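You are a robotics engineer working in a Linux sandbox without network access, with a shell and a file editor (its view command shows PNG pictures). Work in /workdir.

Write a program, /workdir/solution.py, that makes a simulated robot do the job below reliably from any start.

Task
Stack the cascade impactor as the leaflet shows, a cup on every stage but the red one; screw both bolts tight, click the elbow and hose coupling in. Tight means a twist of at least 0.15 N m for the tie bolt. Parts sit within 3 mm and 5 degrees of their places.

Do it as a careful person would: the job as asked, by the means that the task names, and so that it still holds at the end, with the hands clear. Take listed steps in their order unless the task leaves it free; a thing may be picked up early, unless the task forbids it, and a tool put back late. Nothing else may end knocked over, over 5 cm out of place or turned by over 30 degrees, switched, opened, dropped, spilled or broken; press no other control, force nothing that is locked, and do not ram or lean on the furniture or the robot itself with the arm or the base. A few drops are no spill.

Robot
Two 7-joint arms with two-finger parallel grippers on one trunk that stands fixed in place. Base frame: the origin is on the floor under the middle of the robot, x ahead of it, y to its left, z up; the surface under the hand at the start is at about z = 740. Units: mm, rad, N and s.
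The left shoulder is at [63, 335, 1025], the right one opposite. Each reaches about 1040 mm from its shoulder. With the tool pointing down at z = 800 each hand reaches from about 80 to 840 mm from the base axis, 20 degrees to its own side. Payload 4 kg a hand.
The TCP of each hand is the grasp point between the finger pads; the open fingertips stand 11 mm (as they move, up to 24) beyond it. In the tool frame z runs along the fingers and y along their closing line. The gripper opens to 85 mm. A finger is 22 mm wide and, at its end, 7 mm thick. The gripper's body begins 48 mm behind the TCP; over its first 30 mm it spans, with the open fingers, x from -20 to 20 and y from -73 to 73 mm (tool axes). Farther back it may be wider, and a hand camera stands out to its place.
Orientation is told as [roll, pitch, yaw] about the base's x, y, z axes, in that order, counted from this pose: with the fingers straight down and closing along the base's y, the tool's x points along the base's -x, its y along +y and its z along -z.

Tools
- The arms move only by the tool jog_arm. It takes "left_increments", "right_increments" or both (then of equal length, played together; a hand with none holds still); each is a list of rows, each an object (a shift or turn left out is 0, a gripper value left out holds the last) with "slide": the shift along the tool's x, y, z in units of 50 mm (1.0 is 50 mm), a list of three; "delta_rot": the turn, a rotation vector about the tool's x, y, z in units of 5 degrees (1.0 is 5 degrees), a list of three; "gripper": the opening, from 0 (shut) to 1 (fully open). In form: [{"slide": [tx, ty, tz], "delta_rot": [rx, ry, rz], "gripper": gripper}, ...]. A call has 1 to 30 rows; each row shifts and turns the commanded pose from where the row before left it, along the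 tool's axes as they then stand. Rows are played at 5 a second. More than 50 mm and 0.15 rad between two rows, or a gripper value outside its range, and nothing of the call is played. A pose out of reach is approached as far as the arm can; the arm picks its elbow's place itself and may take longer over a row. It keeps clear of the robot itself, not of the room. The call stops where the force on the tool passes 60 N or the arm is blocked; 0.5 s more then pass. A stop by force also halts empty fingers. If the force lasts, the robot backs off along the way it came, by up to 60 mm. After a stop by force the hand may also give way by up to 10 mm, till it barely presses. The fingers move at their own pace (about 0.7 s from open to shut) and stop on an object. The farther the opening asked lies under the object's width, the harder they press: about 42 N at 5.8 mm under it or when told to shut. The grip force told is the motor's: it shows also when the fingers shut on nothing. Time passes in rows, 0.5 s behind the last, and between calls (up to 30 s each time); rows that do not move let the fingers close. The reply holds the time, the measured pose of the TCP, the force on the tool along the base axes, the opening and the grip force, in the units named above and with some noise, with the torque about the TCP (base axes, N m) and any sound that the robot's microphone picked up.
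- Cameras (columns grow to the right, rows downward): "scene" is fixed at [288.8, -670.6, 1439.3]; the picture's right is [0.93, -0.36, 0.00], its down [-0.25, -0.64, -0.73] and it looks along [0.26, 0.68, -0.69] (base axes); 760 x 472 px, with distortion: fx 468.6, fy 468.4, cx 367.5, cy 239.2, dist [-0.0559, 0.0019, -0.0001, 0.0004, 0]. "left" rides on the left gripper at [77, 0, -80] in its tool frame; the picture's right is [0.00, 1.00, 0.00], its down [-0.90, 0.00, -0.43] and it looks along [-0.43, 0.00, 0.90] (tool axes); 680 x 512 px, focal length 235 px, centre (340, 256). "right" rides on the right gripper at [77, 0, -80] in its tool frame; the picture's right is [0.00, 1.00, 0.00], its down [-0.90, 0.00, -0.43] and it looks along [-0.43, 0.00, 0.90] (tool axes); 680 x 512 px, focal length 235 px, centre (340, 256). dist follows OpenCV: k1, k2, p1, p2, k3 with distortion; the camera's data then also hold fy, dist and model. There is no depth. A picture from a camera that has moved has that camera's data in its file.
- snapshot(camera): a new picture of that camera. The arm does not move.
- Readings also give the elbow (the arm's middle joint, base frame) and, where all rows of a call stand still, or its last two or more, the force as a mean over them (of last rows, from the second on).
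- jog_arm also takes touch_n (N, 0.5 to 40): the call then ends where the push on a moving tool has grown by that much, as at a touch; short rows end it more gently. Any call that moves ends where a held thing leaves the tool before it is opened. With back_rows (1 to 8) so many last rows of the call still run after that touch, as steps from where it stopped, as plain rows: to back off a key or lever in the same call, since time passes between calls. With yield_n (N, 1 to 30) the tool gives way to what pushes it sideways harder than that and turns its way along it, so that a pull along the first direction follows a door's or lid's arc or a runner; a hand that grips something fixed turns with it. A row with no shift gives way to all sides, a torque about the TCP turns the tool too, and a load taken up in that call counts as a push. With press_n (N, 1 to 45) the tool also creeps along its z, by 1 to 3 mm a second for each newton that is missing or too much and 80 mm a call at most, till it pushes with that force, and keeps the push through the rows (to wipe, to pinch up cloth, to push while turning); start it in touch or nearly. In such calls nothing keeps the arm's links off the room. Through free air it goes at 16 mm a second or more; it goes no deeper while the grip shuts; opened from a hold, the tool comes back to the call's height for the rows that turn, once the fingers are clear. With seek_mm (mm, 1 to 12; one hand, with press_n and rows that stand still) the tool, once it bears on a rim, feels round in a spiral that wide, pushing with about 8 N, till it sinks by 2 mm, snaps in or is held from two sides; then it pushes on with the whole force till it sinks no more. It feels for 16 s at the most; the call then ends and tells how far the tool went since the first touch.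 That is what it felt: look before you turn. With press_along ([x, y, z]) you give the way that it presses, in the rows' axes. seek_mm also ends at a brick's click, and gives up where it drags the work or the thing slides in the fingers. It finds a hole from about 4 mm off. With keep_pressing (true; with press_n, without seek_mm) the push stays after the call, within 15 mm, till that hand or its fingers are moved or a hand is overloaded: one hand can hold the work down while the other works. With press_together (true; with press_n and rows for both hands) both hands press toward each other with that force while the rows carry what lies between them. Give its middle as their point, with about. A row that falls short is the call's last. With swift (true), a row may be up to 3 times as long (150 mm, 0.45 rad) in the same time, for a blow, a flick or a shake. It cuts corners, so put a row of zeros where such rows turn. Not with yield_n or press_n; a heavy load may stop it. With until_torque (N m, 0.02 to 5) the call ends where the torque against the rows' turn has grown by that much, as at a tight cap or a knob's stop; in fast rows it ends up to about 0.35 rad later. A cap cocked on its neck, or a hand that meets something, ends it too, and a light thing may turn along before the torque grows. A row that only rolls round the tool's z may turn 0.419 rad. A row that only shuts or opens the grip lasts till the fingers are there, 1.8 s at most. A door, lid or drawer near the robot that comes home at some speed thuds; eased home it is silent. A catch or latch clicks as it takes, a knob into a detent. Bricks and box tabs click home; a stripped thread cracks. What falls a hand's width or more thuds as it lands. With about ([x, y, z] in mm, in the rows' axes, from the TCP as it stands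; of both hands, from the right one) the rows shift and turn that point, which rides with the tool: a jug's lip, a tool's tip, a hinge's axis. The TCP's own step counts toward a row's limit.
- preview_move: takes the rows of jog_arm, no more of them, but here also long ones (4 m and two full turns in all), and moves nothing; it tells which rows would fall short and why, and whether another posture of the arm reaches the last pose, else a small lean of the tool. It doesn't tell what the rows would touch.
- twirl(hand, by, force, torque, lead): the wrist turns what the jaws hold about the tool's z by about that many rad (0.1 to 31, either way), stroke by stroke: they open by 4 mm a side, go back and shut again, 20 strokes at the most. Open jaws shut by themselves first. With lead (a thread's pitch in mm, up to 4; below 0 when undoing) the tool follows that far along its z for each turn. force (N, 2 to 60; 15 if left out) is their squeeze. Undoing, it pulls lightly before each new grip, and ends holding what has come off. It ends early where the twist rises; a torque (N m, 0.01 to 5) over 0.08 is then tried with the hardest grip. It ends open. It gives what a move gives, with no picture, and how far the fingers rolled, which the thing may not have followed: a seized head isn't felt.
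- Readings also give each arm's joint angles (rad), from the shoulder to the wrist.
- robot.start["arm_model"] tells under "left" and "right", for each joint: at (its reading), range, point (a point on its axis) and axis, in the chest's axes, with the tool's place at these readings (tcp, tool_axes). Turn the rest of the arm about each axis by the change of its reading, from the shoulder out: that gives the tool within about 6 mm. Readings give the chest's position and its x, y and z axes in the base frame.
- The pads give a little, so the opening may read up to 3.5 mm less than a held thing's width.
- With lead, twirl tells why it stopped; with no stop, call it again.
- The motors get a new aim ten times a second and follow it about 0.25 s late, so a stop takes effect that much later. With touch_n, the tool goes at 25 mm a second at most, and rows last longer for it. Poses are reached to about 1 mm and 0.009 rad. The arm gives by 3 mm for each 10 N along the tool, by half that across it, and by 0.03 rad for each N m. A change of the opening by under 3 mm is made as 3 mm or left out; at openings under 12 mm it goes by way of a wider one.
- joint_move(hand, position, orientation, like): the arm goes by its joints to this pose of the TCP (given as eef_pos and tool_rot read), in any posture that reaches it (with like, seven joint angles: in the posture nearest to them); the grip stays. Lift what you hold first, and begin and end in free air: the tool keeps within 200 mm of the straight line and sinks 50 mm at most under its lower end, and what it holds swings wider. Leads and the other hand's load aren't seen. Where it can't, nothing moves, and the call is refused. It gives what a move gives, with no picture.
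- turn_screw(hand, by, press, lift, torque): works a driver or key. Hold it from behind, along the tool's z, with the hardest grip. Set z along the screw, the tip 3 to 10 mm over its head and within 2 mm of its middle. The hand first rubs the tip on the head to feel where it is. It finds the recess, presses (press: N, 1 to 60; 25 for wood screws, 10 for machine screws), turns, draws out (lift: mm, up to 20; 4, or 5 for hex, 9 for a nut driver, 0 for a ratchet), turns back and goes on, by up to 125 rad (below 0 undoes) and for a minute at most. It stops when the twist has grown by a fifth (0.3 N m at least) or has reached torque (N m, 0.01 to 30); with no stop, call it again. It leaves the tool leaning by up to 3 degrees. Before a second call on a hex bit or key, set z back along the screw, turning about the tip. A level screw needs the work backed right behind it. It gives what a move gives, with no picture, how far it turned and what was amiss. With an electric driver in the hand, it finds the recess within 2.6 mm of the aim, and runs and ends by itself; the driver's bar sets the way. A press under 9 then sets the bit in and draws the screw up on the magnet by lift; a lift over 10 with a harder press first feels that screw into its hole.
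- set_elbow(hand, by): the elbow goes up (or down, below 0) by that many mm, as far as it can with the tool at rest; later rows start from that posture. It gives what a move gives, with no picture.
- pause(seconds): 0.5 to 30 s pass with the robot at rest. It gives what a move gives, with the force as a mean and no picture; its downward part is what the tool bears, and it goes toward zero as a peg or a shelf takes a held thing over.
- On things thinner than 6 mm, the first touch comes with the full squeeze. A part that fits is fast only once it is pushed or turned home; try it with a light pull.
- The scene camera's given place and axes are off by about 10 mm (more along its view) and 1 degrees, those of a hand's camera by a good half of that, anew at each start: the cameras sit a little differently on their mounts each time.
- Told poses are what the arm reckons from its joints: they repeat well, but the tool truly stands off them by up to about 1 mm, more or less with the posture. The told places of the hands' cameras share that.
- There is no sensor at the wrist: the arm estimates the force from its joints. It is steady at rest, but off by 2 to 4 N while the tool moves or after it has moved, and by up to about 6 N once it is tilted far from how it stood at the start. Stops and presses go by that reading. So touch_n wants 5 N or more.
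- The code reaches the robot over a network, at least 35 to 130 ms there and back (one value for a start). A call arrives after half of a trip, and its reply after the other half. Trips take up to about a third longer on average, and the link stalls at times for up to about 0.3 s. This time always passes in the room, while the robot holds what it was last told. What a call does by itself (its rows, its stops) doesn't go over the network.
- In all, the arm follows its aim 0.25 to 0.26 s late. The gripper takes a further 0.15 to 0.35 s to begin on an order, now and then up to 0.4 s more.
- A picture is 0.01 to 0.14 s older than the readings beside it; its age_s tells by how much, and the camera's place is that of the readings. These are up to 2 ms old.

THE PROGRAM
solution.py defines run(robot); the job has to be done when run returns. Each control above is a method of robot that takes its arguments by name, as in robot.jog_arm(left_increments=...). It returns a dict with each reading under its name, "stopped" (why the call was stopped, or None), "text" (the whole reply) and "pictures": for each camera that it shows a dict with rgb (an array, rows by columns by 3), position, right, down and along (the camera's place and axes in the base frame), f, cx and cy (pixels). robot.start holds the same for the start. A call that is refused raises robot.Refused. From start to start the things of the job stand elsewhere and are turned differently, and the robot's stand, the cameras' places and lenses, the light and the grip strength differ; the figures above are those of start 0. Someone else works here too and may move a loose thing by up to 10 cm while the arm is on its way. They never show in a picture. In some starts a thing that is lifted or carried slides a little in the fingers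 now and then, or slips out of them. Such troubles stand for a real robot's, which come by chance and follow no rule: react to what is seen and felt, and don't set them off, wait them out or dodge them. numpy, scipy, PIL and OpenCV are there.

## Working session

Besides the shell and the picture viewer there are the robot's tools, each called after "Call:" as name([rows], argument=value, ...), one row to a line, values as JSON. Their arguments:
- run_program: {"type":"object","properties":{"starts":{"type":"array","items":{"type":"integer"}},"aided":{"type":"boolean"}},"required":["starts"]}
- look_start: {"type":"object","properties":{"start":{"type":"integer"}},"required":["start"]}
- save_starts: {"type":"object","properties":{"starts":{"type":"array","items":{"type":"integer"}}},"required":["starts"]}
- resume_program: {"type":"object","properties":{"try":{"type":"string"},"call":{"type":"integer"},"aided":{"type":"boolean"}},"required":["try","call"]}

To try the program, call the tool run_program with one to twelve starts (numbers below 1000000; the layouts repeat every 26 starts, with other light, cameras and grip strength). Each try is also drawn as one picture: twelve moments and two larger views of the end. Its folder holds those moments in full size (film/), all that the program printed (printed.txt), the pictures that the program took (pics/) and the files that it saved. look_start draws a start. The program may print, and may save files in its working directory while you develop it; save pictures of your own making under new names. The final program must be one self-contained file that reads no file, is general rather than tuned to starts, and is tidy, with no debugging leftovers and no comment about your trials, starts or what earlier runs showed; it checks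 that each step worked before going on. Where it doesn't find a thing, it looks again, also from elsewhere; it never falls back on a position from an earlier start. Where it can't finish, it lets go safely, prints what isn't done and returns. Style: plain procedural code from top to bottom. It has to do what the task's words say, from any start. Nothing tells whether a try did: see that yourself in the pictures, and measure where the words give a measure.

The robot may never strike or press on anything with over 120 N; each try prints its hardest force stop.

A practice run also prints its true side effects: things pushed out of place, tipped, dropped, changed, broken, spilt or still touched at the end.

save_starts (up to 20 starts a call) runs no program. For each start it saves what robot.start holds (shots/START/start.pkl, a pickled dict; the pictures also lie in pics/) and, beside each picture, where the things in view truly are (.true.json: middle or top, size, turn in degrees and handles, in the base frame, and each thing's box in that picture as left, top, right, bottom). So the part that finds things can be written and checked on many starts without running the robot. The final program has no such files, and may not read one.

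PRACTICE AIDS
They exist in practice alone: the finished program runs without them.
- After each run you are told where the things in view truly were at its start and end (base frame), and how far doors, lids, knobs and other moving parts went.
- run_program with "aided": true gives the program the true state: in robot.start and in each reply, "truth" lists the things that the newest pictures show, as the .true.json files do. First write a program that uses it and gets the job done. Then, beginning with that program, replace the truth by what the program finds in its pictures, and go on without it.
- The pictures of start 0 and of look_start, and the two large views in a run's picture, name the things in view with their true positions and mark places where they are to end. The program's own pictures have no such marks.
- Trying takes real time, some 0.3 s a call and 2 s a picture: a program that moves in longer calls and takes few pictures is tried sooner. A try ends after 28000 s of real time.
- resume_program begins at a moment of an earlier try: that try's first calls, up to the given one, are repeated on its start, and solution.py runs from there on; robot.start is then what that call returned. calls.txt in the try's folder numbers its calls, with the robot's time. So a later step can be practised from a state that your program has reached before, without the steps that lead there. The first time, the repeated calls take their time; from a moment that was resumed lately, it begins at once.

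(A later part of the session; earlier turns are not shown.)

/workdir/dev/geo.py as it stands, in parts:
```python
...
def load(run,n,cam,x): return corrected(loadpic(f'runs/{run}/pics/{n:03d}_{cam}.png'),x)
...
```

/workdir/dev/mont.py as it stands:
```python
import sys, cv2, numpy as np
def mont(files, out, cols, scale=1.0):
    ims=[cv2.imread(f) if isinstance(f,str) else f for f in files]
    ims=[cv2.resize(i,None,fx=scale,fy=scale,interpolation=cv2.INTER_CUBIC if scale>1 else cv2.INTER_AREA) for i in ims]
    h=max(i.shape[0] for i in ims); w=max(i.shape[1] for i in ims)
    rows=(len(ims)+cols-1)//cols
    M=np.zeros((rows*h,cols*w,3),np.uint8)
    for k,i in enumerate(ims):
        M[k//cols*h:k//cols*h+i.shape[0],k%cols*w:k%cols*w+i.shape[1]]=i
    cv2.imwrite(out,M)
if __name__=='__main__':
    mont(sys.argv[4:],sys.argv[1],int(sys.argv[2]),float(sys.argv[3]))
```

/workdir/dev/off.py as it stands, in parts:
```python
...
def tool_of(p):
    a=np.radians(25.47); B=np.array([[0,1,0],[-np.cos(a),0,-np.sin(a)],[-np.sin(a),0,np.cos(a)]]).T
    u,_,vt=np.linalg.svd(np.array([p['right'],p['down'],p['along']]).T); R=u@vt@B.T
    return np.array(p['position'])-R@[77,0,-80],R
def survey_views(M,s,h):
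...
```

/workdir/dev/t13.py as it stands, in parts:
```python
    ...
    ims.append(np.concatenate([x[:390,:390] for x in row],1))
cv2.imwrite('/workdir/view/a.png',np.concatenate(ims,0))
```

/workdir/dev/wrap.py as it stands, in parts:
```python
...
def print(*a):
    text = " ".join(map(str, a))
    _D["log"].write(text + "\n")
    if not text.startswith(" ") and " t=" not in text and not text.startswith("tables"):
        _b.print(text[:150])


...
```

Call:
run_program(starts=[14,15,26,27,28,29], aided=true)

```text
start 14: the program ran to its end; ended at 1022 s after 464 calls; force stops 0; side effects: none; picture: runs/032_start14/film.png
truly, at the start (base frame, mm): black filter stage middle [547.0, 235.0, 753.0], turned -22.0 degrees; collection cup middle [545.0, -156.0, 746.0], turned 109.0 degrees; purple jet stage middle [802.0, 262.0, 753.0], turned -61.0 degrees; collection cup middle [822.0, -203.0, 746.0], turned 113.0 degrees; blue jet stage middle [638.0, 380.0, 753.0], turned -159.0 degrees; collection cup middle [473.0, -87.0, 746.0], turned 46.0 degrees; green jet stage middle [772.0, -49.0, 753.0], turned 94.0 degrees; collection cup middle [650.0, -320.0, 746.0], turned -110.0 degrees; yellow jet stage middle [523.0, -6.0, 753.0], turned -109.0 degrees; collection cup middle [617.0, -191.0, 746.0], turned -56.0 degrees; orange jet stage middle [532.0, 361.0, 753.0], turned 117.0 degrees; collection cup middle [553.0, -319.0, 746.0], turned 108.0 degrees; red jet stage middle [511.0, 101.0, 753.0], turned -158.0 degrees; inlet cone middle [669.0, 138.0, 769.0], turned 158.0 degrees; tie bolt middle [726.0, -145.0, 838.0], turned -89.0 degrees; tie bolt middle [727.0, -205.0, 838.0], turned -89.0 degrees
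truly, at the end (base frame, mm): black filter stage middle [650.0, -21.0, 782.0], turned -155.0 degrees; purple jet stage middle [650.0, -22.0, 802.0], turned -96.0 degrees; blue jet stage middle [651.0, -21.0, 821.0], turned 157.0 degrees; green jet stage middle [650.0, -21.0, 840.0], turned 93.0 degrees; yellow jet stage middle [650.0, -21.0, 859.0], turned -146.0 degrees; orange jet stage middle [650.0, -20.0, 878.0], turned 147.0 degrees; red jet stage middle [650.0, -21.0, 897.0], turned -113.0 degrees; inlet cone middle [651.0, -21.0, 932.0], turned 90.0 degrees; tie bolt middle [726.0, -145.0, 838.0], turned -89.0 degrees; tie bolt middle [727.0, -205.0, 838.0], turned -89.0 degrees; throat elbow middle [718.0, -316.0, 808.0], turned -89.0 degrees; hose coupling middle [728.0, -260.0, 795.0], turned -89.0 degrees; parts holder middle [728.0, -230.0, 762.0], turned -89.0 degrees
black dropped; trying again
fallen black r=0.52 over False ('lean 15 at [ 581. -168.  747.]', '| true err [-1.3 -0.3 -0.4] at [585.0, -168.0, 759.0] tilt 15 yaw 84.0')
purple dropped; trying again
fallen purple r=0.67 over False ('lean 22 at [578. -54. 749.]', '| true err [-0.6 -0.8 -0.2] at [574.0, -53.0, 761.0] tilt 19 yaw -138.0')
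cup 4 dropped; trying again
fallen cup 4 r=0.62 over False ('lean 1 at [ 645. -342.  740.]', '| true err [-0.4 -0.   0.4] at [645.0, -342.0, 746.0] tilt 0 yaw -72.0')
cup 5 dropped; trying again
fallen cup 5 r=0.60 over False ('lean 1 at [ 650. -197.  740.]', '| true err [-1.2 -0.7  0.3] at [651.0, -196.0, 746.0] tilt 0 yaw -127.0')
cup 3 dropped; trying again
fallen cup 3 r=0.57 over False ('lean 34 at [629.  68. 750.]', '| true err [-0.2  0.1 -0.3] at [629.0, 72.0, 756.0] tilt 34 yaw -164.0')
yellow dropped; trying again
fallen yellow r=0.66 over False ('lean 1 at [641.  88. 740.]', '| true err [-0.2 -0.5 -0.5] at [641.0, 89.0, 753.0] tilt 0 yaw -102.0')
cup 1 dropped; trying again
solution.py:265: RuntimeWarning: Mean of empty slice.
  return points[shown], tangents[shown], shown.mean()
  ret = ret.dtype.type(ret / rcount)
fallen cup 1 r=0.50 over True ('lean 90 at [628.  36. 775.]', '| true err [0.1 0.1 0.2] at [627.0, 42.0, 775.0] tilt 90 yaw -176.0')
cup 2 dropped; trying again
fallen cup 2 r=0.58 over False ('lean 28 at [ 639. -114.  748.]', '| true err [-0.7 -0.7  0.2] at [640.0, -116.0, 754.0] tilt 29 yaw 2.0')
Stopped: test over. Not done: cone, bolt 1, bolt 2, tighten bolt 1, tighten bolt 2, elbow, coupling.
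clock 1021.8 real 1572 cpu 138

start 15: the program ran to its end; ended at 791 s after 375 calls; force stops 0; side effects: none; picture: runs/032_start15/film.png
truly, at the start (base frame, mm): black filter stage middle [521.0, -36.0, 753.0], turned -31.0 degrees; collection cup middle [507.0, -124.0, 746.0], turned -148.0 degrees; purple jet stage middle [552.0, 146.0, 753.0], turned 86.0 degrees; collection cup middle [543.0, -420.0, 746.0], turned -80.0 degrees; blue jet stage middle [578.0, 326.0, 753.0], turned -32.0 degrees; collection cup middle [471.0, -225.0, 746.0], turned 75.0 degrees; green jet stage middle [660.0, 211.0, 753.0], turned 5.0 degrees; collection cup middle [795.0, -58.0, 746.0], turned -155.0 degrees; yellow jet stage middle [522.0, 55.0, 753.0], turned 173.0 degrees; collection cup middle [569.0, -237.0, 746.0], turned 156.0 degrees; orange jet stage middle [466.0, 184.0, 753.0], turned 85.0 degrees; collection cup middle [559.0, -329.0, 746.0], turned 166.0 degrees; red jet stage middle [610.0, 479.0, 753.0], turned 58.0 degrees; inlet cone middle [679.0, 335.0, 769.0], turned -90.0 degrees; tie bolt middle [683.0, -158.0, 838.0], turned -73.0 degrees; tie bolt middle [701.0, -216.0, 838.0], turned -73.0 degrees
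truly, at the end (base frame, mm): black filter stage middle [651.0, 30.0, 782.0], turned -1.0 degrees; purple jet stage middle [651.0, 30.0, 802.0], turned 101.0 degrees; blue jet stage middle [652.0, 30.0, 821.0], turned -79.0 degrees; green jet stage middle [652.0, 30.0, 840.0], turned -55.0 degrees; yellow jet stage middle [652.0, 30.0, 859.0], turned 158.0 degrees; orange jet stage middle [652.0, 30.0, 878.0], turned -5.0 degrees; red jet stage middle [651.0, 30.0, 897.0], turned -10.0 degrees; inlet cone middle [651.0, 30.0, 932.0], turned -90.0 degrees; tie bolt middle [683.0, -158.0, 838.0], turned -73.0 degrees; tie bolt middle [701.0, -216.0, 838.0], turned -73.0 degrees; throat elbow middle [723.0, -324.0, 808.0], turned -73.0 degrees; hose coupling middle [718.0, -268.0, 795.0], turned -73.0 degrees; basket tube middle [650.0, -500.0, 787.0], turned -90.0 degrees; parts holder middle [709.0, -240.0, 762.0], turned -73.0 degrees; top plate middle [520.0, -590.0, 753.0], turned -78.0 degrees
cup 2 dropped; trying again
fallen cup 2 r=0.53 over False ('lean 29 at [642. -63. 749.]', '| true err [-0.1  0.  -0.3] at [642.0, -66.0, 755.0] tilt 30 yaw 175.0')
the fingers did not close on blue; trying again
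fallen blue r=0.67 over False ('lean 2 at [525. 410. 740.]', '| true err [-0.4  0.4 -0.6] at [525.0, 410.0, 753.0] tilt 0 yaw -34.0')
cup 3 slipped out of the fingers; trying again
fallen cup 3 r=0.57 over False ('lean 0 at [568. -31. 741.]', '| true err [-0.1 -0.5  1.1] at [568.0, -30.0, 746.0] tilt 0 yaw -69.0')
cup 1 dropped; trying again
fallen cup 1 r=0.53 over False ('lean 1 at [ 435. -212.  740.]', '| true err [0.1 0.4 0.3] at [435.0, -213.0, 746.0] tilt 0 yaw -137.0')
red slipped out of the fingers; trying again
fallen red r=0.66 over False ('lean 1 at [589. 427. 740.]', '| true err [-0.4  0.6 -0.5] at [589.0, 427.0, 753.0] tilt 0 yaw 20.0')
red slipped out of the fingers; trying again
fallen red r=0.68 over False ('lean 2 at [573. 327. 740.]', '| true err [-0.1  0.  -0.6] at [573.0, 327.0, 753.0] tilt 0 yaw 20.0')
cone does not sit in its place; trying again
Stopped: test over. Not done: cone, bolt 1, bolt 2, tighten bolt 1, tighten bolt 2, elbow, coupling.
clock 790.9 real 1268 cpu 116

start 26: the program ran to its end; ended at 1277 s after 578 calls; force stops 0; side effects: none; picture: runs/032_start26/film.png
truly, at the start (base frame, mm): black filter stage middle [802.0, 222.0, 753.0], turned -153.0 degrees; collection cup middle [471.0, -368.0, 746.0], turned -164.0 degrees; purple jet stage middle [684.0, 184.0, 753.0], turned -98.0 degrees; collection cup middle [802.0, -50.0, 746.0], turned 172.0 degrees; blue jet stage middle [632.0, 387.0, 753.0], turned 108.0 degrees; collection cup middle [555.0, -257.0, 746.0], turned 165.0 degrees; green jet stage middle [539.0, 198.0, 753.0], turned 76.0 degrees; collection cup middle [612.0, -385.0, 746.0], turned 117.0 degrees; yellow jet stage middle [525.0, 305.0, 753.0], turned 61.0 degrees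; collection cup middle [521.0, -127.0, 746.0], turned -109.0 degrees; orange jet stage middle [546.0, 450.0, 753.0], turned -78.0 degrees; collection cup middle [464.0, -51.0, 746.0], turned -79.0 degrees; red jet stage middle [498.0, 75.0, 753.0], turned -58.0 degrees; inlet cone middle [777.0, 61.0, 769.0], turned 101.0 degrees; tie bolt middle [720.0, -111.0, 838.0], turned -105.0 degrees; tie bolt middle [704.0, -168.0, 838.0], turned -105.0 degrees
truly, at the end (base frame, mm): black filter stage middle [650.0, 30.0, 782.0], turned 173.0 degrees; purple jet stage middle [650.0, 30.0, 802.0], turned -91.0 degrees; blue jet stage middle [651.0, 30.0, 821.0], turned 118.0 degrees; green jet stage middle [650.0, 29.0, 840.0], turned 140.0 degrees; yellow jet stage middle [651.0, 30.0, 859.0], turned -174.0 degrees; orange jet stage middle [650.0, 29.0, 878.0], turned -81.0 degrees; red jet stage middle [650.0, 29.0, 897.0], turned -44.0 degrees; inlet cone middle [650.0, 29.0, 932.0], turned 89.0 degrees; tie bolt middle [719.0, -111.0, 838.0], turned -105.0 degrees; tie bolt middle [704.0, -168.0, 838.0], turned -105.0 degrees; throat elbow middle [664.0, -272.0, 808.0], turned -105.0 degrees; hose coupling middle [689.0, -222.0, 795.0], turned -105.0 degrees; basket tube middle [650.0, -500.0, 787.0], turned -90.0 degrees; parts holder middle [697.0, -193.0, 762.0], turned -105.0 degrees; top plate middle [520.0, -590.0, 753.0], turned -78.0 degrees
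black dropped; trying again
fallen black r=0.47 over False ('lean 3 at [ 620. -140.  738.]', '| true err [-0.2 -0.1 -2.2] at [620.0, -140.0, 753.0] tilt 0 yaw 68.0')
cup 6 slipped out of the fingers; trying again
fallen cup 6 r=0.53 over False ('lean 0 at [805. -47. 739.]', '| true err [-0.6 -0.1 -0.3] at [806.0, -47.0, 746.0] tilt 0 yaw 169.0')
cup 6 dropped; trying again
fallen cup 6 r=0.60 over False ('lean 30 at [587. -11. 749.]', '| true err [-0.5  0.4 -0.7] at [584.0, -11.0, 755.0] tilt 32 yaw 136.0')
purple dropped; trying again
fallen purple r=0.60 over False ('lean 28 at [591.   4. 752.]', '| true err [-0.1 -0.3 -1. ] at [585.0, 4.0, 764.0] tilt 27 yaw -91.0')
cup 5 dropped; trying again
fallen cup 5 r=0.60 over True ('lean 3 at [539.  -8. 739.]', '| true err [-0.6  0.5 -0.9] at [540.0, -9.0, 746.0] tilt 180 yaw 10.0')
blue dropped; trying again
fallen blue r=0.60 over False ('lean 24 at [615. 109. 751.]', '| true err [ 0.3  0.  -0.2] at [612.0, 114.0, 763.0] tilt 25 yaw 83.0')
green dropped; trying again
fallen green r=0.54 over False ('lean 40 at [546. 468. 757.]', '| true err [ 0.8  1.3 -0.2] at [545.0, 475.0, 767.0] tilt 38 yaw 116.0')
cup 4 dropped; trying again
fallen cup 4 r=0.59 over False ('lean 1 at [603. 152. 740.]', '| true err [0.8 0.2 0.8] at [602.0, 152.0, 746.0] tilt 0 yaw -111.0')
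yellow dropped; trying again
fallen yellow r=0.62 over False ('lean 1 at [ 533. -147.  739.]', '| true err [-0.8  0.1 -1.9] at [534.0, -147.0, 753.0] tilt 0 yaw 126.0')
cup 3 dropped; trying again
fallen cup 3 r=0.66 over False ('lean 34 at [590.  70. 750.]', '| true err [ 0.2 -0.1  0.7] at [586.0, 70.0, 755.0] tilt 34 yaw -95.0')
orange dropped; trying again
fallen orange r=0.61 over False ('lean 20 at [640. 126. 750.]', '| true err [0.6 0.4 0.4] at [639.0, 130.0, 761.0] tilt 21 yaw -142.0')
red dropped; trying again
fallen red r=0.66 over False ('lean 2 at [516.  86. 740.]', '| true err [ 0.7  0.1 -0.6] at [515.0, 86.0, 753.0] tilt 0 yaw -59.0')
cone dropped; trying again
Stopped: test over. Not done: cone, bolt 1, bolt 2, tighten bolt 1, tighten bolt 2, elbow, coupling.
clock 1277.1 real 1862 cpu 195

start 27: the program ran to its end; ended at 355 s after 152 calls; force stops 0; side effects: none; picture: runs/032_start27/film.png
truly, at the start (base frame, mm): black filter stage middle [606.0, 68.0, 753.0], turned -27.0 degrees; collection cup middle [480.0, -409.0, 746.0], turned -15.0 degrees; purple jet stage middle [621.0, 311.0, 753.0], turned -161.0 degrees; collection cup middle [460.0, -237.0, 746.0], turned -168.0 degrees; blue jet stage middle [709.0, 287.0, 753.0], turned 3.0 degrees; collection cup middle [580.0, -388.0, 746.0], turned -22.0 degrees; green jet stage middle [489.0, 149.0, 753.0], turned -115.0 degrees; collection cup middle [472.0, 5.0, 746.0], turned -72.0 degrees; yellow jet stage middle [742.0, 154.0, 753.0], turned 172.0 degrees; collection cup middle [566.0, -278.0, 746.0], turned -41.0 degrees; orange jet stage middle [524.0, -144.0, 753.0], turned 88.0 degrees; collection cup middle [863.0, -337.0, 746.0], turned 12.0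 degrees; red jet stage middle [608.0, 177.0, 753.0], turned -63.0 degrees; inlet cone middle [765.0, -107.0, 769.0], turned 76.0 degrees; tie bolt middle [668.0, -217.0, 838.0], turned -85.0 degrees; tie bolt middle [673.0, -277.0, 838.0], turned -85.0 degrees
truly, at the end (base frame, mm): black filter stage middle [650.0, -70.0, 783.0], turned -57.0 degrees; collection cup middle [480.0, -409.0, 746.0], turned -15.0 degrees; purple jet stage middle [582.0, 51.0, 752.0], turned 26.0 degrees; collection cup middle [460.0, -237.0, 746.0], turned -168.0 degrees; blue jet stage middle [709.0, 287.0, 753.0], turned 3.0 degrees; collection cup middle [580.0, -388.0, 746.0], turned -22.0 degrees; green jet stage middle [489.0, 149.0, 753.0], turned -115.0 degrees; collection cup middle [472.0, 5.0, 746.0], turned -72.0 degrees; yellow jet stage middle [742.0, 154.0, 753.0], turned 172.0 degrees; collection cup middle [566.0, -278.0, 746.0], turned -41.0 degrees; orange jet stage middle [524.0, -144.0, 753.0], turned 88.0 degrees; collection cup middle [651.0, -70.0, 796.0], turned 2.0 degrees; red jet stage middle [608.0, 177.0, 753.0], turned -63.0 degrees; inlet cone middle [765.0, -107.0, 769.0], turned 76.0 degrees; tie bolt middle [668.0, -217.0, 838.0], turned -85.0 degrees; tie bolt middle [673.0, -277.0, 838.0], turned -85.0 degrees
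cup 1 slipped out of the fingers; trying again
fallen cup 1 r=0.65 over False ('lean 1 at [ 869. -340.  740.]', '| true err [0.1 0.3 0.4] at [869.0, -340.0, 746.0] tilt 0 yaw 18.0')
purple dropped; trying again
fallen purple r=0.55 over True ('lean 2 at [557.  41. 739.]', '| true err [ 0.5 -0.6 -0.8] at [556.0, 42.0, 752.0] tilt 180 yaw -110.0')
the left arm was stopped: stopped in row 11 (left hand): the arm was blocked (upper arm on something outside); the commanded pose is now the measured 
fallen purple r=0.53 over True ('lean 2 at [583.  52. 740.]', '| true err [0.3 0.  0.1] at [582.0, 52.0, 752.0] tilt 180 yaw 175.0')
the fingers met something on the way down to purple; trying again
fallen purple r=0.53 over True ('lean 2 at [583.  52. 739.]', '| true err [ 0.6 -0.3 -0.1] at [582.0, 52.0, 752.0] tilt 180 yaw 101.0')
the fingers met something on the way down to purple; trying again
Stopped: the left arm was stopped: stopped in row 3 (left hand): the arm was blocked; the commanded pose is now the measured one. Not done: purple, cu
clock 355.4 real 520 cpu 74

start 28: the program ran to its end; ended at 1844 s after 940 calls; force stops 0; side effects: ci cone on the floor; picture: runs/032_start28/film.png
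truly, at the start (base frame, mm): black filter stage middle [545.0, 184.0, 753.0], turned -151.0 degrees; collection cup middle [605.0, -183.0, 746.0], turned -5.0 degrees; purple jet stage middle [780.0, -26.0, 753.0], turned -39.0 degrees; collection cup middle [465.0, 131.0, 746.0], turned -100.0 degrees; blue jet stage middle [645.0, 306.0, 753.0], turned -109.0 degrees; collection cup middle [470.0, -360.0, 746.0], turned -12.0 degrees; green jet stage middle [547.0, 95.0, 753.0], turned 80.0 degrees; collection cup middle [692.0, -393.0, 746.0], turned -98.0 degrees; yellow jet stage middle [650.0, 396.0, 753.0], turned -65.0 degrees; collection cup middle [503.0, -150.0, 746.0], turned -180.0 degrees; orange jet stage middle [532.0, 404.0, 753.0], turned -108.0 degrees; collection cup middle [562.0, -253.0, 746.0], turned 64.0 degrees; red jet stage middle [468.0, 42.0, 753.0], turned 96.0 degrees; inlet cone middle [775.0, 252.0, 769.0], turned 30.0 degrees; tie bolt middle [724.0, -148.0, 838.0], turned -94.0 degrees; tie bolt middle [719.0, -208.0, 838.0], turned -94.0 degrees
truly, at the end (base frame, mm): black filter stage middle [651.0, 30.0, 783.0], turned 179.0 degrees; purple jet stage middle [651.0, 29.0, 802.0], turned -25.0 degrees; blue jet stage middle [651.0, 29.0, 821.0], turned 177.0 degrees; green jet stage middle [650.0, 30.0, 840.0], turned 45.0 degrees; yellow jet stage middle [650.0, 30.0, 859.0], turned -173.0 degrees; orange jet stage middle [650.0, 30.0, 878.0], turned 177.0 degrees; red jet stage middle [651.0, 29.0, 897.0], turned 92.0 degrees; inlet cone middle [90.0, 389.0, 29.0], turned -14.0 degrees; tie bolt middle [724.0, -148.0, 838.0], turned -94.0 degrees; tie bolt middle [719.0, -208.0, 838.0], turned -94.0 degrees; throat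 elbow middle [700.0, -317.0, 808.0], turned -94.0 degrees; hose coupling middle [715.0, -263.0, 795.0], turned -94.0 degrees; basket tube middle [650.0, -500.0, 787.0], turned -90.0 degrees; parts holder middle [718.0, -233.0, 762.0], turned -94.0 degrees; top plate middle [520.0, -590.0, 753.0], turned -78.0 degrees
ain
fallen cup 6 r=0.57 over False ('lean 1 at [ 596. -359.  741.]', '| true err [0.1 0.4 1.5] at [596.0, -359.0, 746.0] tilt 0 yaw -90.0')
cup 6 did not go into its place; trying again
cup 4 dropped; trying again
fallen cup 4 r=0.52 over False ('lean 1 at [605.  64. 756.]', '| true err [ 0.1 -1.3  0.4] at [605.0, 65.0, 762.0] tilt 0 yaw -8.0')
cup 5 dropped; trying again
solution.py:265: RuntimeWarning: Mean of empty slice.
  return points[shown], tangents[shown], shown.mean()
  ret = ret.dtype.type(ret / rcount)
fallen cup 5 r=0.40 over True ('lean 85 at [535. 109. 757.]', '| true err [  4.9 -10.3  -1.5] at [527.0, 125.0, 759.0] tilt 90 yaw 27.0')
green dropped; trying again
fallen green r=0.57 over False ('lean 2 at [548.   4. 739.]', '| true err [-0.7 -1.  -1. ] at [548.0, 5.0, 753.0] tilt 0 yaw 45.0')
cup 1 dropped; trying again
fallen cup 1 r=0.57 over False ('lean 0 at [ 486. -181.  741.]', '| true err [-0.  -0.5  1.3] at [486.0, -180.0, 746.0] tilt 0 yaw 131.0')
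yellow dropped; trying again
fallen yellow r=0.00 over False None
cannot find: yellow; trying again
fallen yellow r=0.00 over False None
fallen yellow r=0.56 over True ('lean 2 at [ 650. -278.  740.]', '| true err [0.2 0.  0.9] at [650.0, -278.0, 752.0] tilt 180 yaw 9.0')
cup 2 dropped; trying again
fallen cup 2 r=0.53 over True ('lean 4 at [617.  80. 756.]', '| true err [-1.  -0.1  0.5] at [618.0, 80.0, 762.0] tilt 180 yaw -129.0')
orange dropped; trying again
fallen orange r=0.64 over False ('lean 26 at [588.  -1. 752.]', '| true err [-0.3  0.1  0.1] at [583.0, -1.0, 763.0] tilt 25 yaw -51.0')
cup 3 dropped; trying again
fallen cup 3 r=0.53 over False ('lean 1 at [603.  51. 756.]', '| true err [-0.5 -0.6  0.1] at [603.0, 52.0, 762.0] tilt 0 yaw -50.0')
red dropped; trying again
fallen red r=0.57 over False ('lean 2 at [559. 107. 740.]', '| true err [ 0.2 -0.6 -0.7] at [558.0, 108.0, 753.0] tilt 0 yaw 122.0')
cone dropped; trying again
cannot find: cone; trying again
cannot find: cone; trying again
cannot find: cone; trying again
cannot find: cone; trying again
cannot find: cone; trying again
cannot find: cone; trying again
cannot find: cone; trying again
Stopped: cone could not be put in its place. Not done: cone, bolt 1, bolt 2, tighten bolt 1, tighten bolt 2, elbow, coupling.
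clock 1844.1 real 2782 cpu 302

start 29: the program ran to its end; ended at 1461 s after 720 calls; force stops 0; side effects: none; picture: runs/032_start29/film.png
truly, at the start (base frame, mm): black filter stage middle [559.0, 135.0, 753.0], turned 60.0 degrees; collection cup middle [548.0, -171.0, 746.0], turned 38.0 degrees; purple jet stage middle [464.0, 69.0, 753.0], turned -116.0 degrees; collection cup middle [479.0, -335.0, 746.0], turned -164.0 degrees; blue jet stage middle [429.0, 232.0, 753.0], turned -29.0 degrees; collection cup middle [460.0, -236.0, 746.0], turned 87.0 degrees; green jet stage middle [790.0, -8.0, 753.0], turned 36.0 degrees; collection cup middle [621.0, -142.0, 746.0], turned 165.0 degrees; yellow jet stage middle [508.0, -42.0, 753.0], turned -142.0 degrees; collection cup middle [771.0, -85.0, 746.0], turned 2.0 degrees; orange jet stage middle [805.0, 263.0, 753.0], turned 99.0 degrees; collection cup middle [552.0, -325.0, 746.0], turned -17.0 degrees; red jet stage middle [657.0, 215.0, 753.0], turned -156.0 degrees; inlet cone middle [794.0, 122.0, 769.0], turned -64.0 degrees; tie bolt middle [713.0, -199.0, 838.0], turned -87.0 degrees; tie bolt middle [716.0, -258.0, 838.0], turned -87.0 degrees
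truly, at the end (base frame, mm): black filter stage middle [650.0, -20.0, 783.0], turned 114.0 degrees; purple jet stage middle [650.0, -19.0, 802.0], turned -146.0 degrees; blue jet stage middle [651.0, -20.0, 821.0], turned -77.0 degrees; green jet stage middle [651.0, -20.0, 840.0], turned 7.0 degrees; yellow jet stage middle [652.0, -20.0, 859.0], turned -58.0 degrees; orange jet stage middle [652.0, -19.0, 878.0], turned 54.0 degrees; red jet stage middle [651.0, -19.0, 897.0], turned -171.0 degrees; inlet cone middle [521.0, -49.0, 764.0], turned -126.0 degrees; tie bolt middle [713.0, -199.0, 838.0], turned -87.0 degrees; tie bolt middle [716.0, -258.0, 838.0], turned -87.0 degrees; throat elbow middle [709.0, -369.0, 808.0], turned -87.0 degrees; hose coupling middle [718.0, -313.0, 795.0], turned -87.0 degrees; parts holder middle [717.0, -283.0, 762.0], turned -87.0 degrees
black dropped; trying again
fallen black r=0.51 over False ('lean 37 at [599. -75. 756.]', '| true err [ 0.7  0.2 -0.8] at [591.0, -75.0, 767.0] tilt 37 yaw 48.0')
cup 5 dropped; trying again
fallen cup 5 r=0.64 over False ('lean 1 at [612.  55. 757.]', '| true err [0.  0.3 1.1] at [612.0, 55.0, 762.0] tilt 0 yaw 107.0')
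blue dropped; trying again
fallen blue r=0.61 over False ('lean 2 at [ 509. -119.  740.]', '| true err [ 0.5 -0.5 -0.1] at [508.0, -118.0, 753.0] tilt 0 yaw -17.0')
cup 3 dropped; trying again
fallen cup 3 r=0.66 over True ('lean 2 at [569.  14. 739.]', '| true err [ 0.3 -0.3 -0.6] at [569.0, 14.0, 746.0] tilt 180 yaw 89.0')
cup 1 dropped; trying again
fallen cup 1 r=0.53 over False ('lean 0 at [570. -20. 740.]', '| true err [ 0.1 -0.2  0.9] at [570.0, -20.0, 746.0] tilt 0 yaw 57.0')
yellow dropped; trying again
fallen yellow r=0.68 over False ('lean 26 at [604. -86. 752.]', '| true err [ 0.7 -0.1  0.4] at [599.0, -89.0, 763.0] tilt 26 yaw 178.0')
cone dropped; trying again
cannot find: cone; trying again
cannot find: cone; trying again
cannot find: cone; trying again
cannot find: cone; trying again
cannot find: cone; trying again
cannot find: cone; trying again
cannot find: cone; trying again
Stopped: cone could not be put in its place. Not done: cone, bolt 1, bolt 2, tighten bolt 1, tighten bolt 2, elbow, coupling.
clock 1460.5 real 2240 cpu 221
```

```bash
cd /workdir; grep -n -A75 "DROP purple" runs/032_start27/log.txt | cut -c1-200; echo; grep -n -B25 -A22 "cone does not sit" runs/032_start15/log.txt | cut -c1-220
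```

```text
101: DROP purple at [-137.  194.   79.]
102-purple dropped; trying again
103-      err [-0.4  0.1 -0.4] [0. 0. 0.] 
104-    [89] pic left gap 
105-    [91] pic left gap 
106-    [93] pic left gap 
107-    [95] pic left gap 
108-fallen purple r=0.55 over True ('lean 2 at [557.  41. 739.]', '| true err [ 0.5 -0.6 -0.8] at [556.0, 42.0, 752.0] tilt 180 yaw -110.0')
109-stand up purple True t=202.6 left cost 0.1 at [556.  41. 763.] [-29.   2.] tilt 0 room 6.1 [582.  51. 740.] -105
110-      err [-0.3 -0.3 -0.3] [4. 0. 1.] 
111-      err [-0.3  0.2  0.1] [4. 0. 1.] 
112-    end [-0.3  0.2  0.1] [-2.7 -1.9  1.4]
113-    gap 55.0 q [ 0.48  0.91 -0.08  1.41  0.1   0.79 -0.09]
114-      err [-0.2  0.3  0.6] [4. 0. 1.] 
115-      err [-0.   0.1  0. ] [3. 1. 3.] 
116-      err [0.4 0.1 4.1] [-2. -1.  2.] 
117-    end [ 0.4  0.1 -0.9] [-1.1  0.4  4.2]
118-    [104] jog_arm stopped in row 11 (left hand): the arm was blocked (upper arm on something outside); the commanded pose is now the measured one 
119-the left arm was stopped: stopped in row 11 (left hand): the arm was blocked (upper arm on something outside); the commanded pose is now the measured one; trying again
120-      err [ 0.  -0.4 -0.6] [0. 0. 0.] 
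121-    [109] pic left gap 
122-    [111] pic left gap 
123-    [113] pic left gap 
124-    [115] pic left gap 
125-fallen purple r=0.53 over True ('lean 2 at [583.  52. 740.]', '| true err [0.3 0.  0.1] at [582.0, 52.0, 752.0] tilt 180 yaw 175.0')
126-stand up purple True t=254.4 left cost 0.1 at [582.  52. 763.] [-31.   2.] tilt 0 room 5.8 [582.  51. 740.] -105
127-      err [ 0.1 -0.2  0.3] [ 1. -3.  0.] 
128-      err [-0.1  0.1  0. ] [ 1. -3.  0.] 
129-    end [-0.1  0.1  0. ] [-0.7 -0.3  1.3]
130-    gap 56.0 q [ 0.49  0.93  0.01  1.34 -0.01  0.83  0.06]
131-      err [-0.2  0.1  0.2] [ 1. -3.  0.] 
132-      err [0.2 0.2 0.1] [-5.  3.  3.] 
133-    [122] jog_arm stopped in row 8 (left hand): the force on the tool changed by as much as was asked; the commanded pose now lies on the row's line, as far along as the tool got 
134-      err [ 0.7 -0.  -0. ] [-5.  3.  3.] touch
135-    end [ 0.7 -0.  -0.2] [-2.7  0.3  2.5]
136-      err [-0.8 -8.   8.3] [  1. -20. -14.] 
137-    resync left [-0.8 -8.   8.3] [ 0.001 -0.02  -0.014]
138-    [126] jog_arm stopped in row 4 (left hand): the arm was blocked (upper arm on something outside); the commanded pose is now the measured one 
139-      err [ 2.1 -0.9 -0.4] [  1. -16. -12.] touch
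140-    end [ 1.4 -7.5 11.5] [-3.3 -0.7 -0.6]
141-the fingers met something on the way down to purple; trying again
142-      err [ 1.2 -1.2 -0.6] [  1. -16. -12.] 
143-    [131] pic left gap 
144-    [133] pic left gap 
145-    [135] pic left gap 
146-    [137] pic left gap 
147-fallen purple r=0.53 over True ('lean 2 at [583.  52. 739.]', '| true err [ 0.6 -0.3 -0.1] at [582.0, 52.0, 752.0] tilt 180 yaw 101.0')
148-stand up purple True t=309.5 left cost 0.1 at [582.  52. 763.] [-30.   2.] tilt 0 room 5.8 [582.  51. 740.] -105
149-      err [ 0.3 -0.1  0.2] [  0. -10.  -5.] 
150-      err [ 0.6 -0.4  0.5] [ 4. -1. -6.] 
151-    end [ 0.6 -0.4  0.5] [-1.4  0.7  2. ]
152-    gap 55.7 q [ 0.51  0.94  0.04  1.32 -0.04  0.85  0.06]
153-      err [ 0.  -0.3  0.7] [ 4. -1. -6.] 
154-      err [0.4 0.1 1.7] [-1.  0.  1.] 
155-    [144] jog_arm stopped in row 8 (left hand): the force on the tool changed by as much as was asked; the commanded pose now lies on the row's line, as far along as the tool got 
156-      err [ 0.6 -0.3 -0. ] [-1.  0.  1.] touch
157-    end [ 0.6 -0.3 -0.2] [-2.5  0.7  1.4]
158-      err [ 1.6 -2.   3.6] [-2. -5. -4.] 
159-      err [ 0.8 -1.9  3.1] [-0. -7. -6.] 
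160-    end [ 0.8 -1.9  3.1] [-1.8  0.6  1.5]
161-the fingers met something on the way down to purple; trying again
162-    [150] jog_arm stopped in row 3 (left hand): the arm was blocked; the commanded pose is now the measured one 
163-Stopped: the left arm was stopped: stopped in row 3 (left hand): the arm was blocked; the commanded pose is now the measured one. Not done: purple, cup, blue, cup, green, cup, yellow, cup, orange,
164-    parked left [ 0.    0.06 -0.13  1.82  0.01  1.26 -0.13] [-0.2 -0.2  0.2]

426-      err [0.4 0.1 0.4] [-1.  6.  2.] 
427-    [344] pic left gap 
428-    sight red r=0.69 moved [0.1 0.5 0. ] yaw -0.0 | true err [-0.8  0.7 -1.1] at [652.0, 30.0, 897.0] tilt 0 yaw -10.0
429- == step 14 cone call 344 real 1153 cpu 111
430-cone t=729.8 left cost 0.3 at [676. 336. 810.] [-10.  10.]
431-    [346] pic left gap 
432-    sight cone r=0.75 moved [-0.1 -0.2  0. ] yaw 0.1 | true err [-0.7  0.4 -0.6] at [679.0, 335.0, 769.0] tilt 0 yaw -90.0
433-      err [1.  0.4 0.6] [-0. -1. -0.] 
434-      err [0.8 0.3 0.6] [-0. -1. -0.] 
435-    end [0.8 0.3 0.6] [1.1 0.8 0.9]
436-    gap 27.6 q [-0.05  0.84 -0.03  1.38 -0.01  0.75  0.21]
437-      err [0.4 0.2 0.5] [-1. -3. -0.] 
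438-  put cost 0.2 at [650.  31. 974.] [-10.  10.]
439-    [352] pic left gap 
440-    load steady* r=0.41 n=278 [ 0.1 -0.2  0. ] [-0.   0.  -1.7] | true err [-0.9  0.4  0.1] at [588.0, 42.0, 955.0] tilt 1 yaw -86.0
441-    load slid r=0.47 n=277 [-0.4 -0.2 -0.3] [ 0.   1.  -1.8] | true err [-0.9  0.3 -0.3] at [588.0, 42.0, 955.0] tilt 1 yaw -86.0
442-    sight red r=0.54 moved [ 0.6 -0.1  0. ] yaw -0.0 | true err [-0.3  0.5 -1.1] at [652.0, 30.0, 897.0] tilt 0 yaw -10.0
443-      err [-0.6  0.3  0.1] [-0. -2. -3.] 
444-      err [-0.2  0.3  0. ] [-0. -2. -3.] 
445-      err [0.3 0.1 1.4] [ 2. -2. -3.] 
446-    end [0.3 0.1 0.4] [ 1.1 -0.8  3.5]
447-      err [-0.  -0.4  0.5] [ 0.  0. -3.] 
448-      err [-0.2 -0.2 -0.5] [ 0.  0. -3.] 
449-    [359] pic left gap 
450-    sight cone r=0.74 moved [-0.  -0.9  0. ] yaw 5.6 | true err [ 0.   0.3 -0.6] at [651.0, 29.0, 932.0] tilt 0 yaw -84.0
451:cone does not sit in its place; trying again
452-cone t=761.9 left cost 0.3 at [649.  30. 973.] [-24.  10.]
453-    [361] pic left gap 
454-    sight cone r=0.73 moved [0.  0.2 0. ] yaw -0.0 | true err [ 0.1  0.6 -0.6] at [651.0, 29.0, 932.0] tilt 0 yaw -84.0
455-      err [-0.1  0.1 -0. ] [ 3. -3. -0.] 
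456-      err [-0.4  0.  -0.1] [ 3. -3. -0.] 
457-    end [-0.4  0.  -0.1] [-0.1 -1.   0.3]
458-    gap 27.9 q [ 0.48  0.78  0.    0.94  0.01  1.25 -0.05]
459-      err [-0.8  0.   0.1] [ 3. -3. -0.] 
460-  put cost 0.1 at [649.  32. 973.] [-30.  10.]
461-    [367] pic left gap 
462-    load steady* r=0.66 n=252 [-0.2 -0.1 -0. ] [ 0.  -0.  -0.1] | true err [-0.1  0.6 -0.2] at [595.0, 63.0, 956.0] tilt 1 yaw -90.0
463-    load slid r=0.66 n=252 [-0.1 -0.1 -0.3] [-0.  -0.  -0.1] | true err [-0.3  0.6 -0.5] at [595.0, 63.0, 956.0] tilt 1 yaw -90.0
464-    sight red r=0.54 moved [-0.3 -0.6  0. ] yaw -0.0 | true err [ 0.4 -0.  -1.1] at [651.0, 30.0, 897.0] tilt 0 yaw -10.0
465-      err [-0.3 -0.  -0.5] [-4. -0.  0.] 
466-      err [-0.2  0.2  0.1] [-4. -0.  0.] 
467-      err [-0.5 -0.1  0.9] [ 5. -3.  0.] 
468-    end [-0.5 -0.1 -0.1] [1.3 0.5 1.3]
469-      err [-0.6  0.1 -0. ] [ 5. -3.  0.] 
470-    [373] pic left gap 
471-    sight cone r=0.73 moved [-0.7  0.1  0. ] yaw 0.1 | true err [-0.2  0.  -0.6] at [651.0, 30.0, 932.0] tilt 0 yaw -90.0
472-Stopped: test over. Not done: cone, bolt 1, bolt 2, tighten bolt 1, tighten bolt 2, elbow, coupling.
473-    parked left [ 0.26  0.05  0.14  1.83 -0.01  1.26 -0.11] [-0.4 -0.5  0.5]
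```

View /workdir/runs/032_start27/film.png

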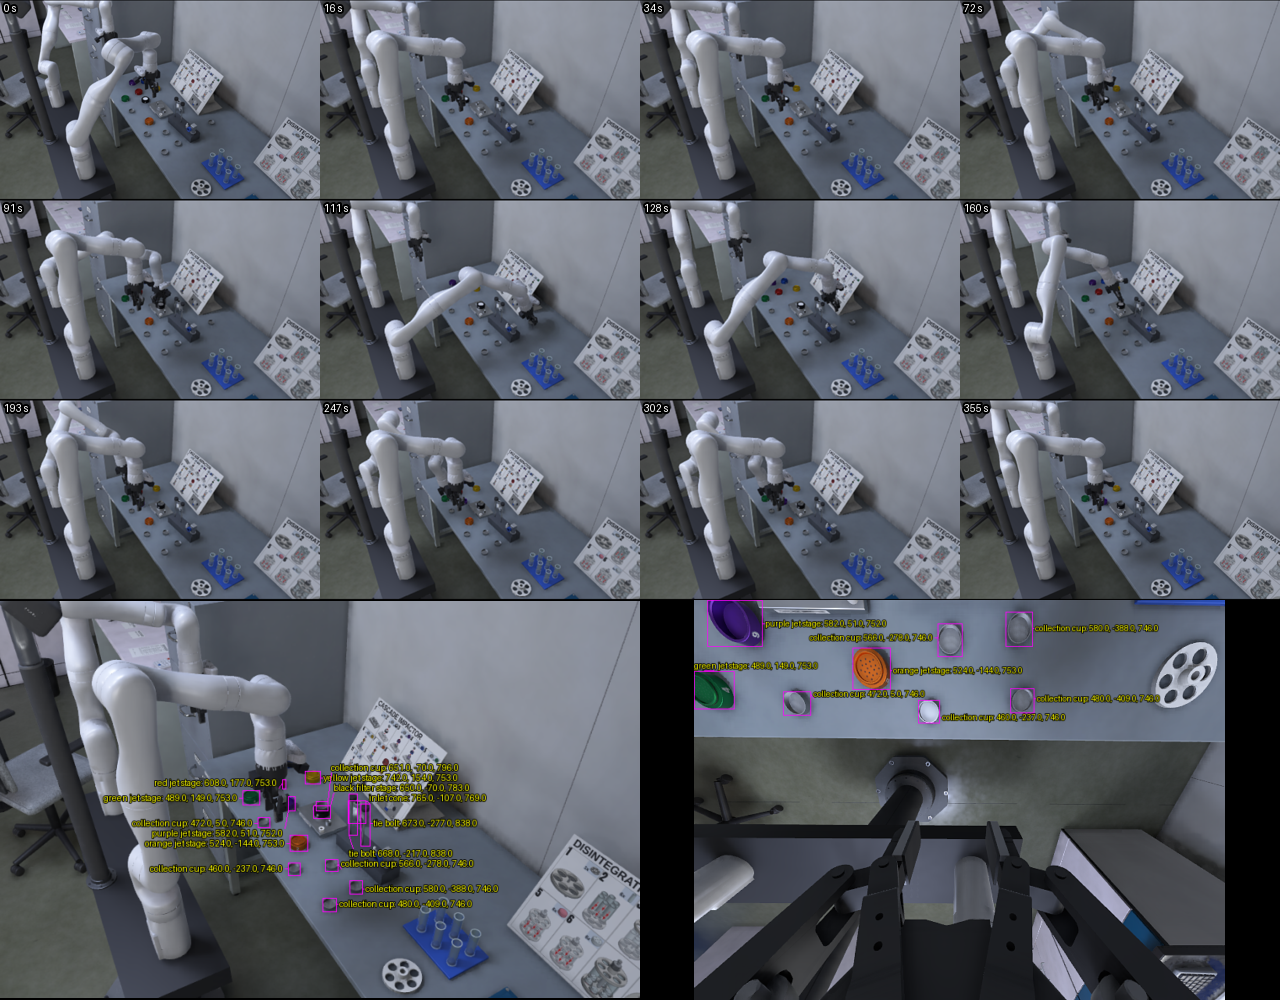

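```bash
cd /workdir; sed -n 98,106p runs/032_start27/calls.txt | cut -c1-300; ls runs/032_start27 | head -30; cat dev/kin.py; grep -h " q \[" runs/028*/log.txt | sed 's/.*q \[//; s/\]//' | python -c "
import sys,numpy as np
q=np.array([l.split() for l in sys.stdin],float); print(len(q)); print(np.percentile(q,[0,5,50,95,100],axis=0).round(2))"; grep -h -A22 "stand up.*True" runs/032*/log.txt | grep "stand up\| q \[" | cut -c1-150
```

```text
98 222.9 s jog_arm
99 224.1 s jog_arm
100 225.7 s jog_arm
101 229.2 s jog_arm
102 231.8 s jog_arm
103 233.5 s jog_arm
104 237.0 s jog_arm
105 238.0 s jog_arm
106 240.2 s jog_arm
calls.txt
fallen_115.pkl
fallen_137.pkl
fallen_61.pkl
fallen_95.pkl
film
film.png
log.txt
pics
printed.txt
solution.py
state_01.pkl
state_02.pkl
state_03.pkl
from lib import *
def fk(m,q,chest=np.array([0,0,1024.8])):
    R=np.eye(3); t=np.zeros(3); pts=[]; axs=[]
    for i in range(7):
        a=np.array(m['axis'][i]); a/=np.linalg.norm(a); p=np.array(m['point'][i])
        pts.append(R@p+t+chest); axs.append(R@a)
        Ri=Rot.from_rotvec(a*(q[i]-m['at'][i])).as_matrix()
        t=R@(p-Ri@p)+t; R=R@Ri
    return R@np.array(m['tcp'])+t+chest, R@np.array(m['tool_axes']).T, np.array(pts), np.array(axs)
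171
[[-0.54  0.65 -0.48  0.75 -0.73  0.43 -1.91]
 [-0.2   0.71 -0.31  0.8  -0.21  0.5  -1.49]
 [ 0.18  0.84  0.    1.48  0.01  0.64  0.06]
 [ 0.66  1.17  0.34  1.9   0.23  1.27  1.28]
 [ 0.77  1.29  0.58  2.03  0.57  1.46  1.83]]
stand up cup 1 True t=724.6 left cost 8.7 at [626.  64. 787.] [ 94. -40.] tilt 50 room 6.5 [547. 250. 740.] 60
    gap 38.0 q [-0.01  1.   -0.24  1.44 -0.75  0.74 -1.18]
    gap 38.0 q [ 1.16  1.13  0.76  1.79  0.34  0.58 -2.06]
    gap 36.8 q [ 1.2   1.14  0.79  1.78  0.27  0.59 -2.01]
stand up cup 5 True t=434.0 right cost 0.9 at [538. -10. 767.] [46.  8.] tilt 5 room 6.3 [ 534. -186.  740.] 90
    gap 37.6 q [ 0.42  0.88 -0.27  1.51  0.29  0.66  0.01]
    gap 37.6 q [-0.8   1.37 -1.06  1.68  0.31  0.66  1.56]
    gap 37.6 q [-0.82  1.36 -1.06  1.68  0.3   0.68  1.58]
stand up purple True t=202.6 left cost 0.1 at [556.  41. 763.] [-29.   2.] tilt 0 room 6.1 [582.  51. 740.] -105
    gap 55.0 q [ 0.48  0.91 -0.08  1.41  0.1   0.79 -0.09]
stand up purple True t=254.4 left cost 0.1 at [582.  52. 763.] [-31.   2.] tilt 0 room 5.8 [582.  51. 740.] -105
    gap 56.0 q [ 0.49  0.93  0.01  1.34 -0.01  0.83  0.06]
stand up purple True t=309.5 left cost 0.1 at [582.  52. 763.] [-30.   2.] tilt 0 room 5.8 [582.  51. 740.] -105
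    gap 55.7 q [ 0.51  0.94  0.04  1.32 -0.04  0.85  0.06]
stand up cup 5 True t=361.7 left cost 78.2 at [529. 136. 771.] [103. -35.] tilt 50 room 5.5 [543. 225. 739.] 60
    gap 38.9 q [-0.21  0.86 -0.38  1.91 -0.91  0.39 -0.97]
    gap 37.3 q [ 1.21  1.15  0.79  1.75  0.24  0.63 -2.  ]
    gap 38.0 q [ 1.24  1.16  0.81  1.74  0.19  0.65 -1.96]
stand up yellow True t=788.6 right cost 5.6 at [ 648. -278.  766.] [ 0. 12.] tilt 10 room 5.3 [ 543. -255.  739.] -60
    gap 55.3 q [ 0.13  0.85  0.05  1.55 -0.04  0.54 -0.06]
    gap 55.3 q [ 1.27  1.25  0.99  1.82 -0.14  0.53 -1.64]
    gap 55.3 q [ 1.28  1.23  1.    1.82 -0.13  0.56 -1.63]
stand up cup 2 True t=926.8 right cost 9.7 at [615.  82. 787.] [136. -17.] tilt -20 room 6.3 [523. -95. 739.] -45
    gap 37.6 q [ 0.63  1.21 -0.45  0.73  0.74  1.32  1.34]
    gap 37.6 q [ 1.41  1.16  0.77  1.67  0.26  0.66 -1.98]
stand up cup 3 True t=445.2 right cost 2.2 at [566.  13. 769.] [ 1. 16.] tilt 15 room 6.4 [ 437. -153.  740.] -45
    gap 38.2 q [ 0.71  0.87  0.05  1.51  0.26  0.55 -0.87]
    gap 38.2 q [ 1.61  1.13  0.85  2.01  0.18  0.47 -2.01]
```

```bash
cd /workdir/dev; ls ../shots | head -50 | tr '\n' ' '; cat > /tmp/m.py <<'EOF'
from off import *
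ims=[]
for s in (100,101,102,103,104,105):
    f=glob.glob(f'/workdir/shots/{s}/pics/*scene.png')
    f=f[0] if f else glob.glob(f'/workdir/shots/{s}/*scene.png')[0]
    j=json.load(open(f.replace('.png','.json'))); im=cv2.imread(f)
    A=np.array([j['right'],j['down'],j['along']]).T
    def pr(P):
        l=(np.array(P,float)-j['position'])@A; x=l[:2]/l[2]; x=x*(1+j['dist'][0]*(x@x)); return tuple(np.round(x*j['f']+[j['cx'],j['cy']]).astype(int).tolist())
    for y in (500,600,700):
        cv2.line(im,pr((400,y,740)),pr((900,y,740)),(0,255,255)); cv2.putText(im,str(y),pr((900,y,740)),0,0.4,(0,0,255))
    cv2.line(im,pr((400,700,740)),pr((400,-600,740)),(0,255,255))
    ims.append(im[:400,:600])
cv2.imwrite('/workdir/view/a.png',np.concatenate([np.concatenate(ims[:3],1),np.concatenate(ims[3:],1)]))
EOF
PYTHONPATH=. python /tmp/m.py
```

```text
0 1 10 100 101 102 103 104 105 106 107 108 109 11 110 111 112 113 114 115 116 117 118 119 12 120 121 122 123 124 125 126 127 128 129 13 130 131 132 133 134 135 136 137 138 139 14 15 16 17 Traceback (most recent call last):
  File "/tmp/m.py", line 1, in <module>
    from off import *
  File "/workdir/dev/off.py", line 2, in <module>
    from lib import loadpic, rpy2R
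  File "/workdir/dev/lib.py", line 1, in <module>
    import numpy as np, cv2, json, pickle
ModuleNotFoundError: No module named 'cv2'
```

```bash
cd /workdir/dev; cp /tmp/m.py t14.py; python t14.py
```

```text
(no output)
```

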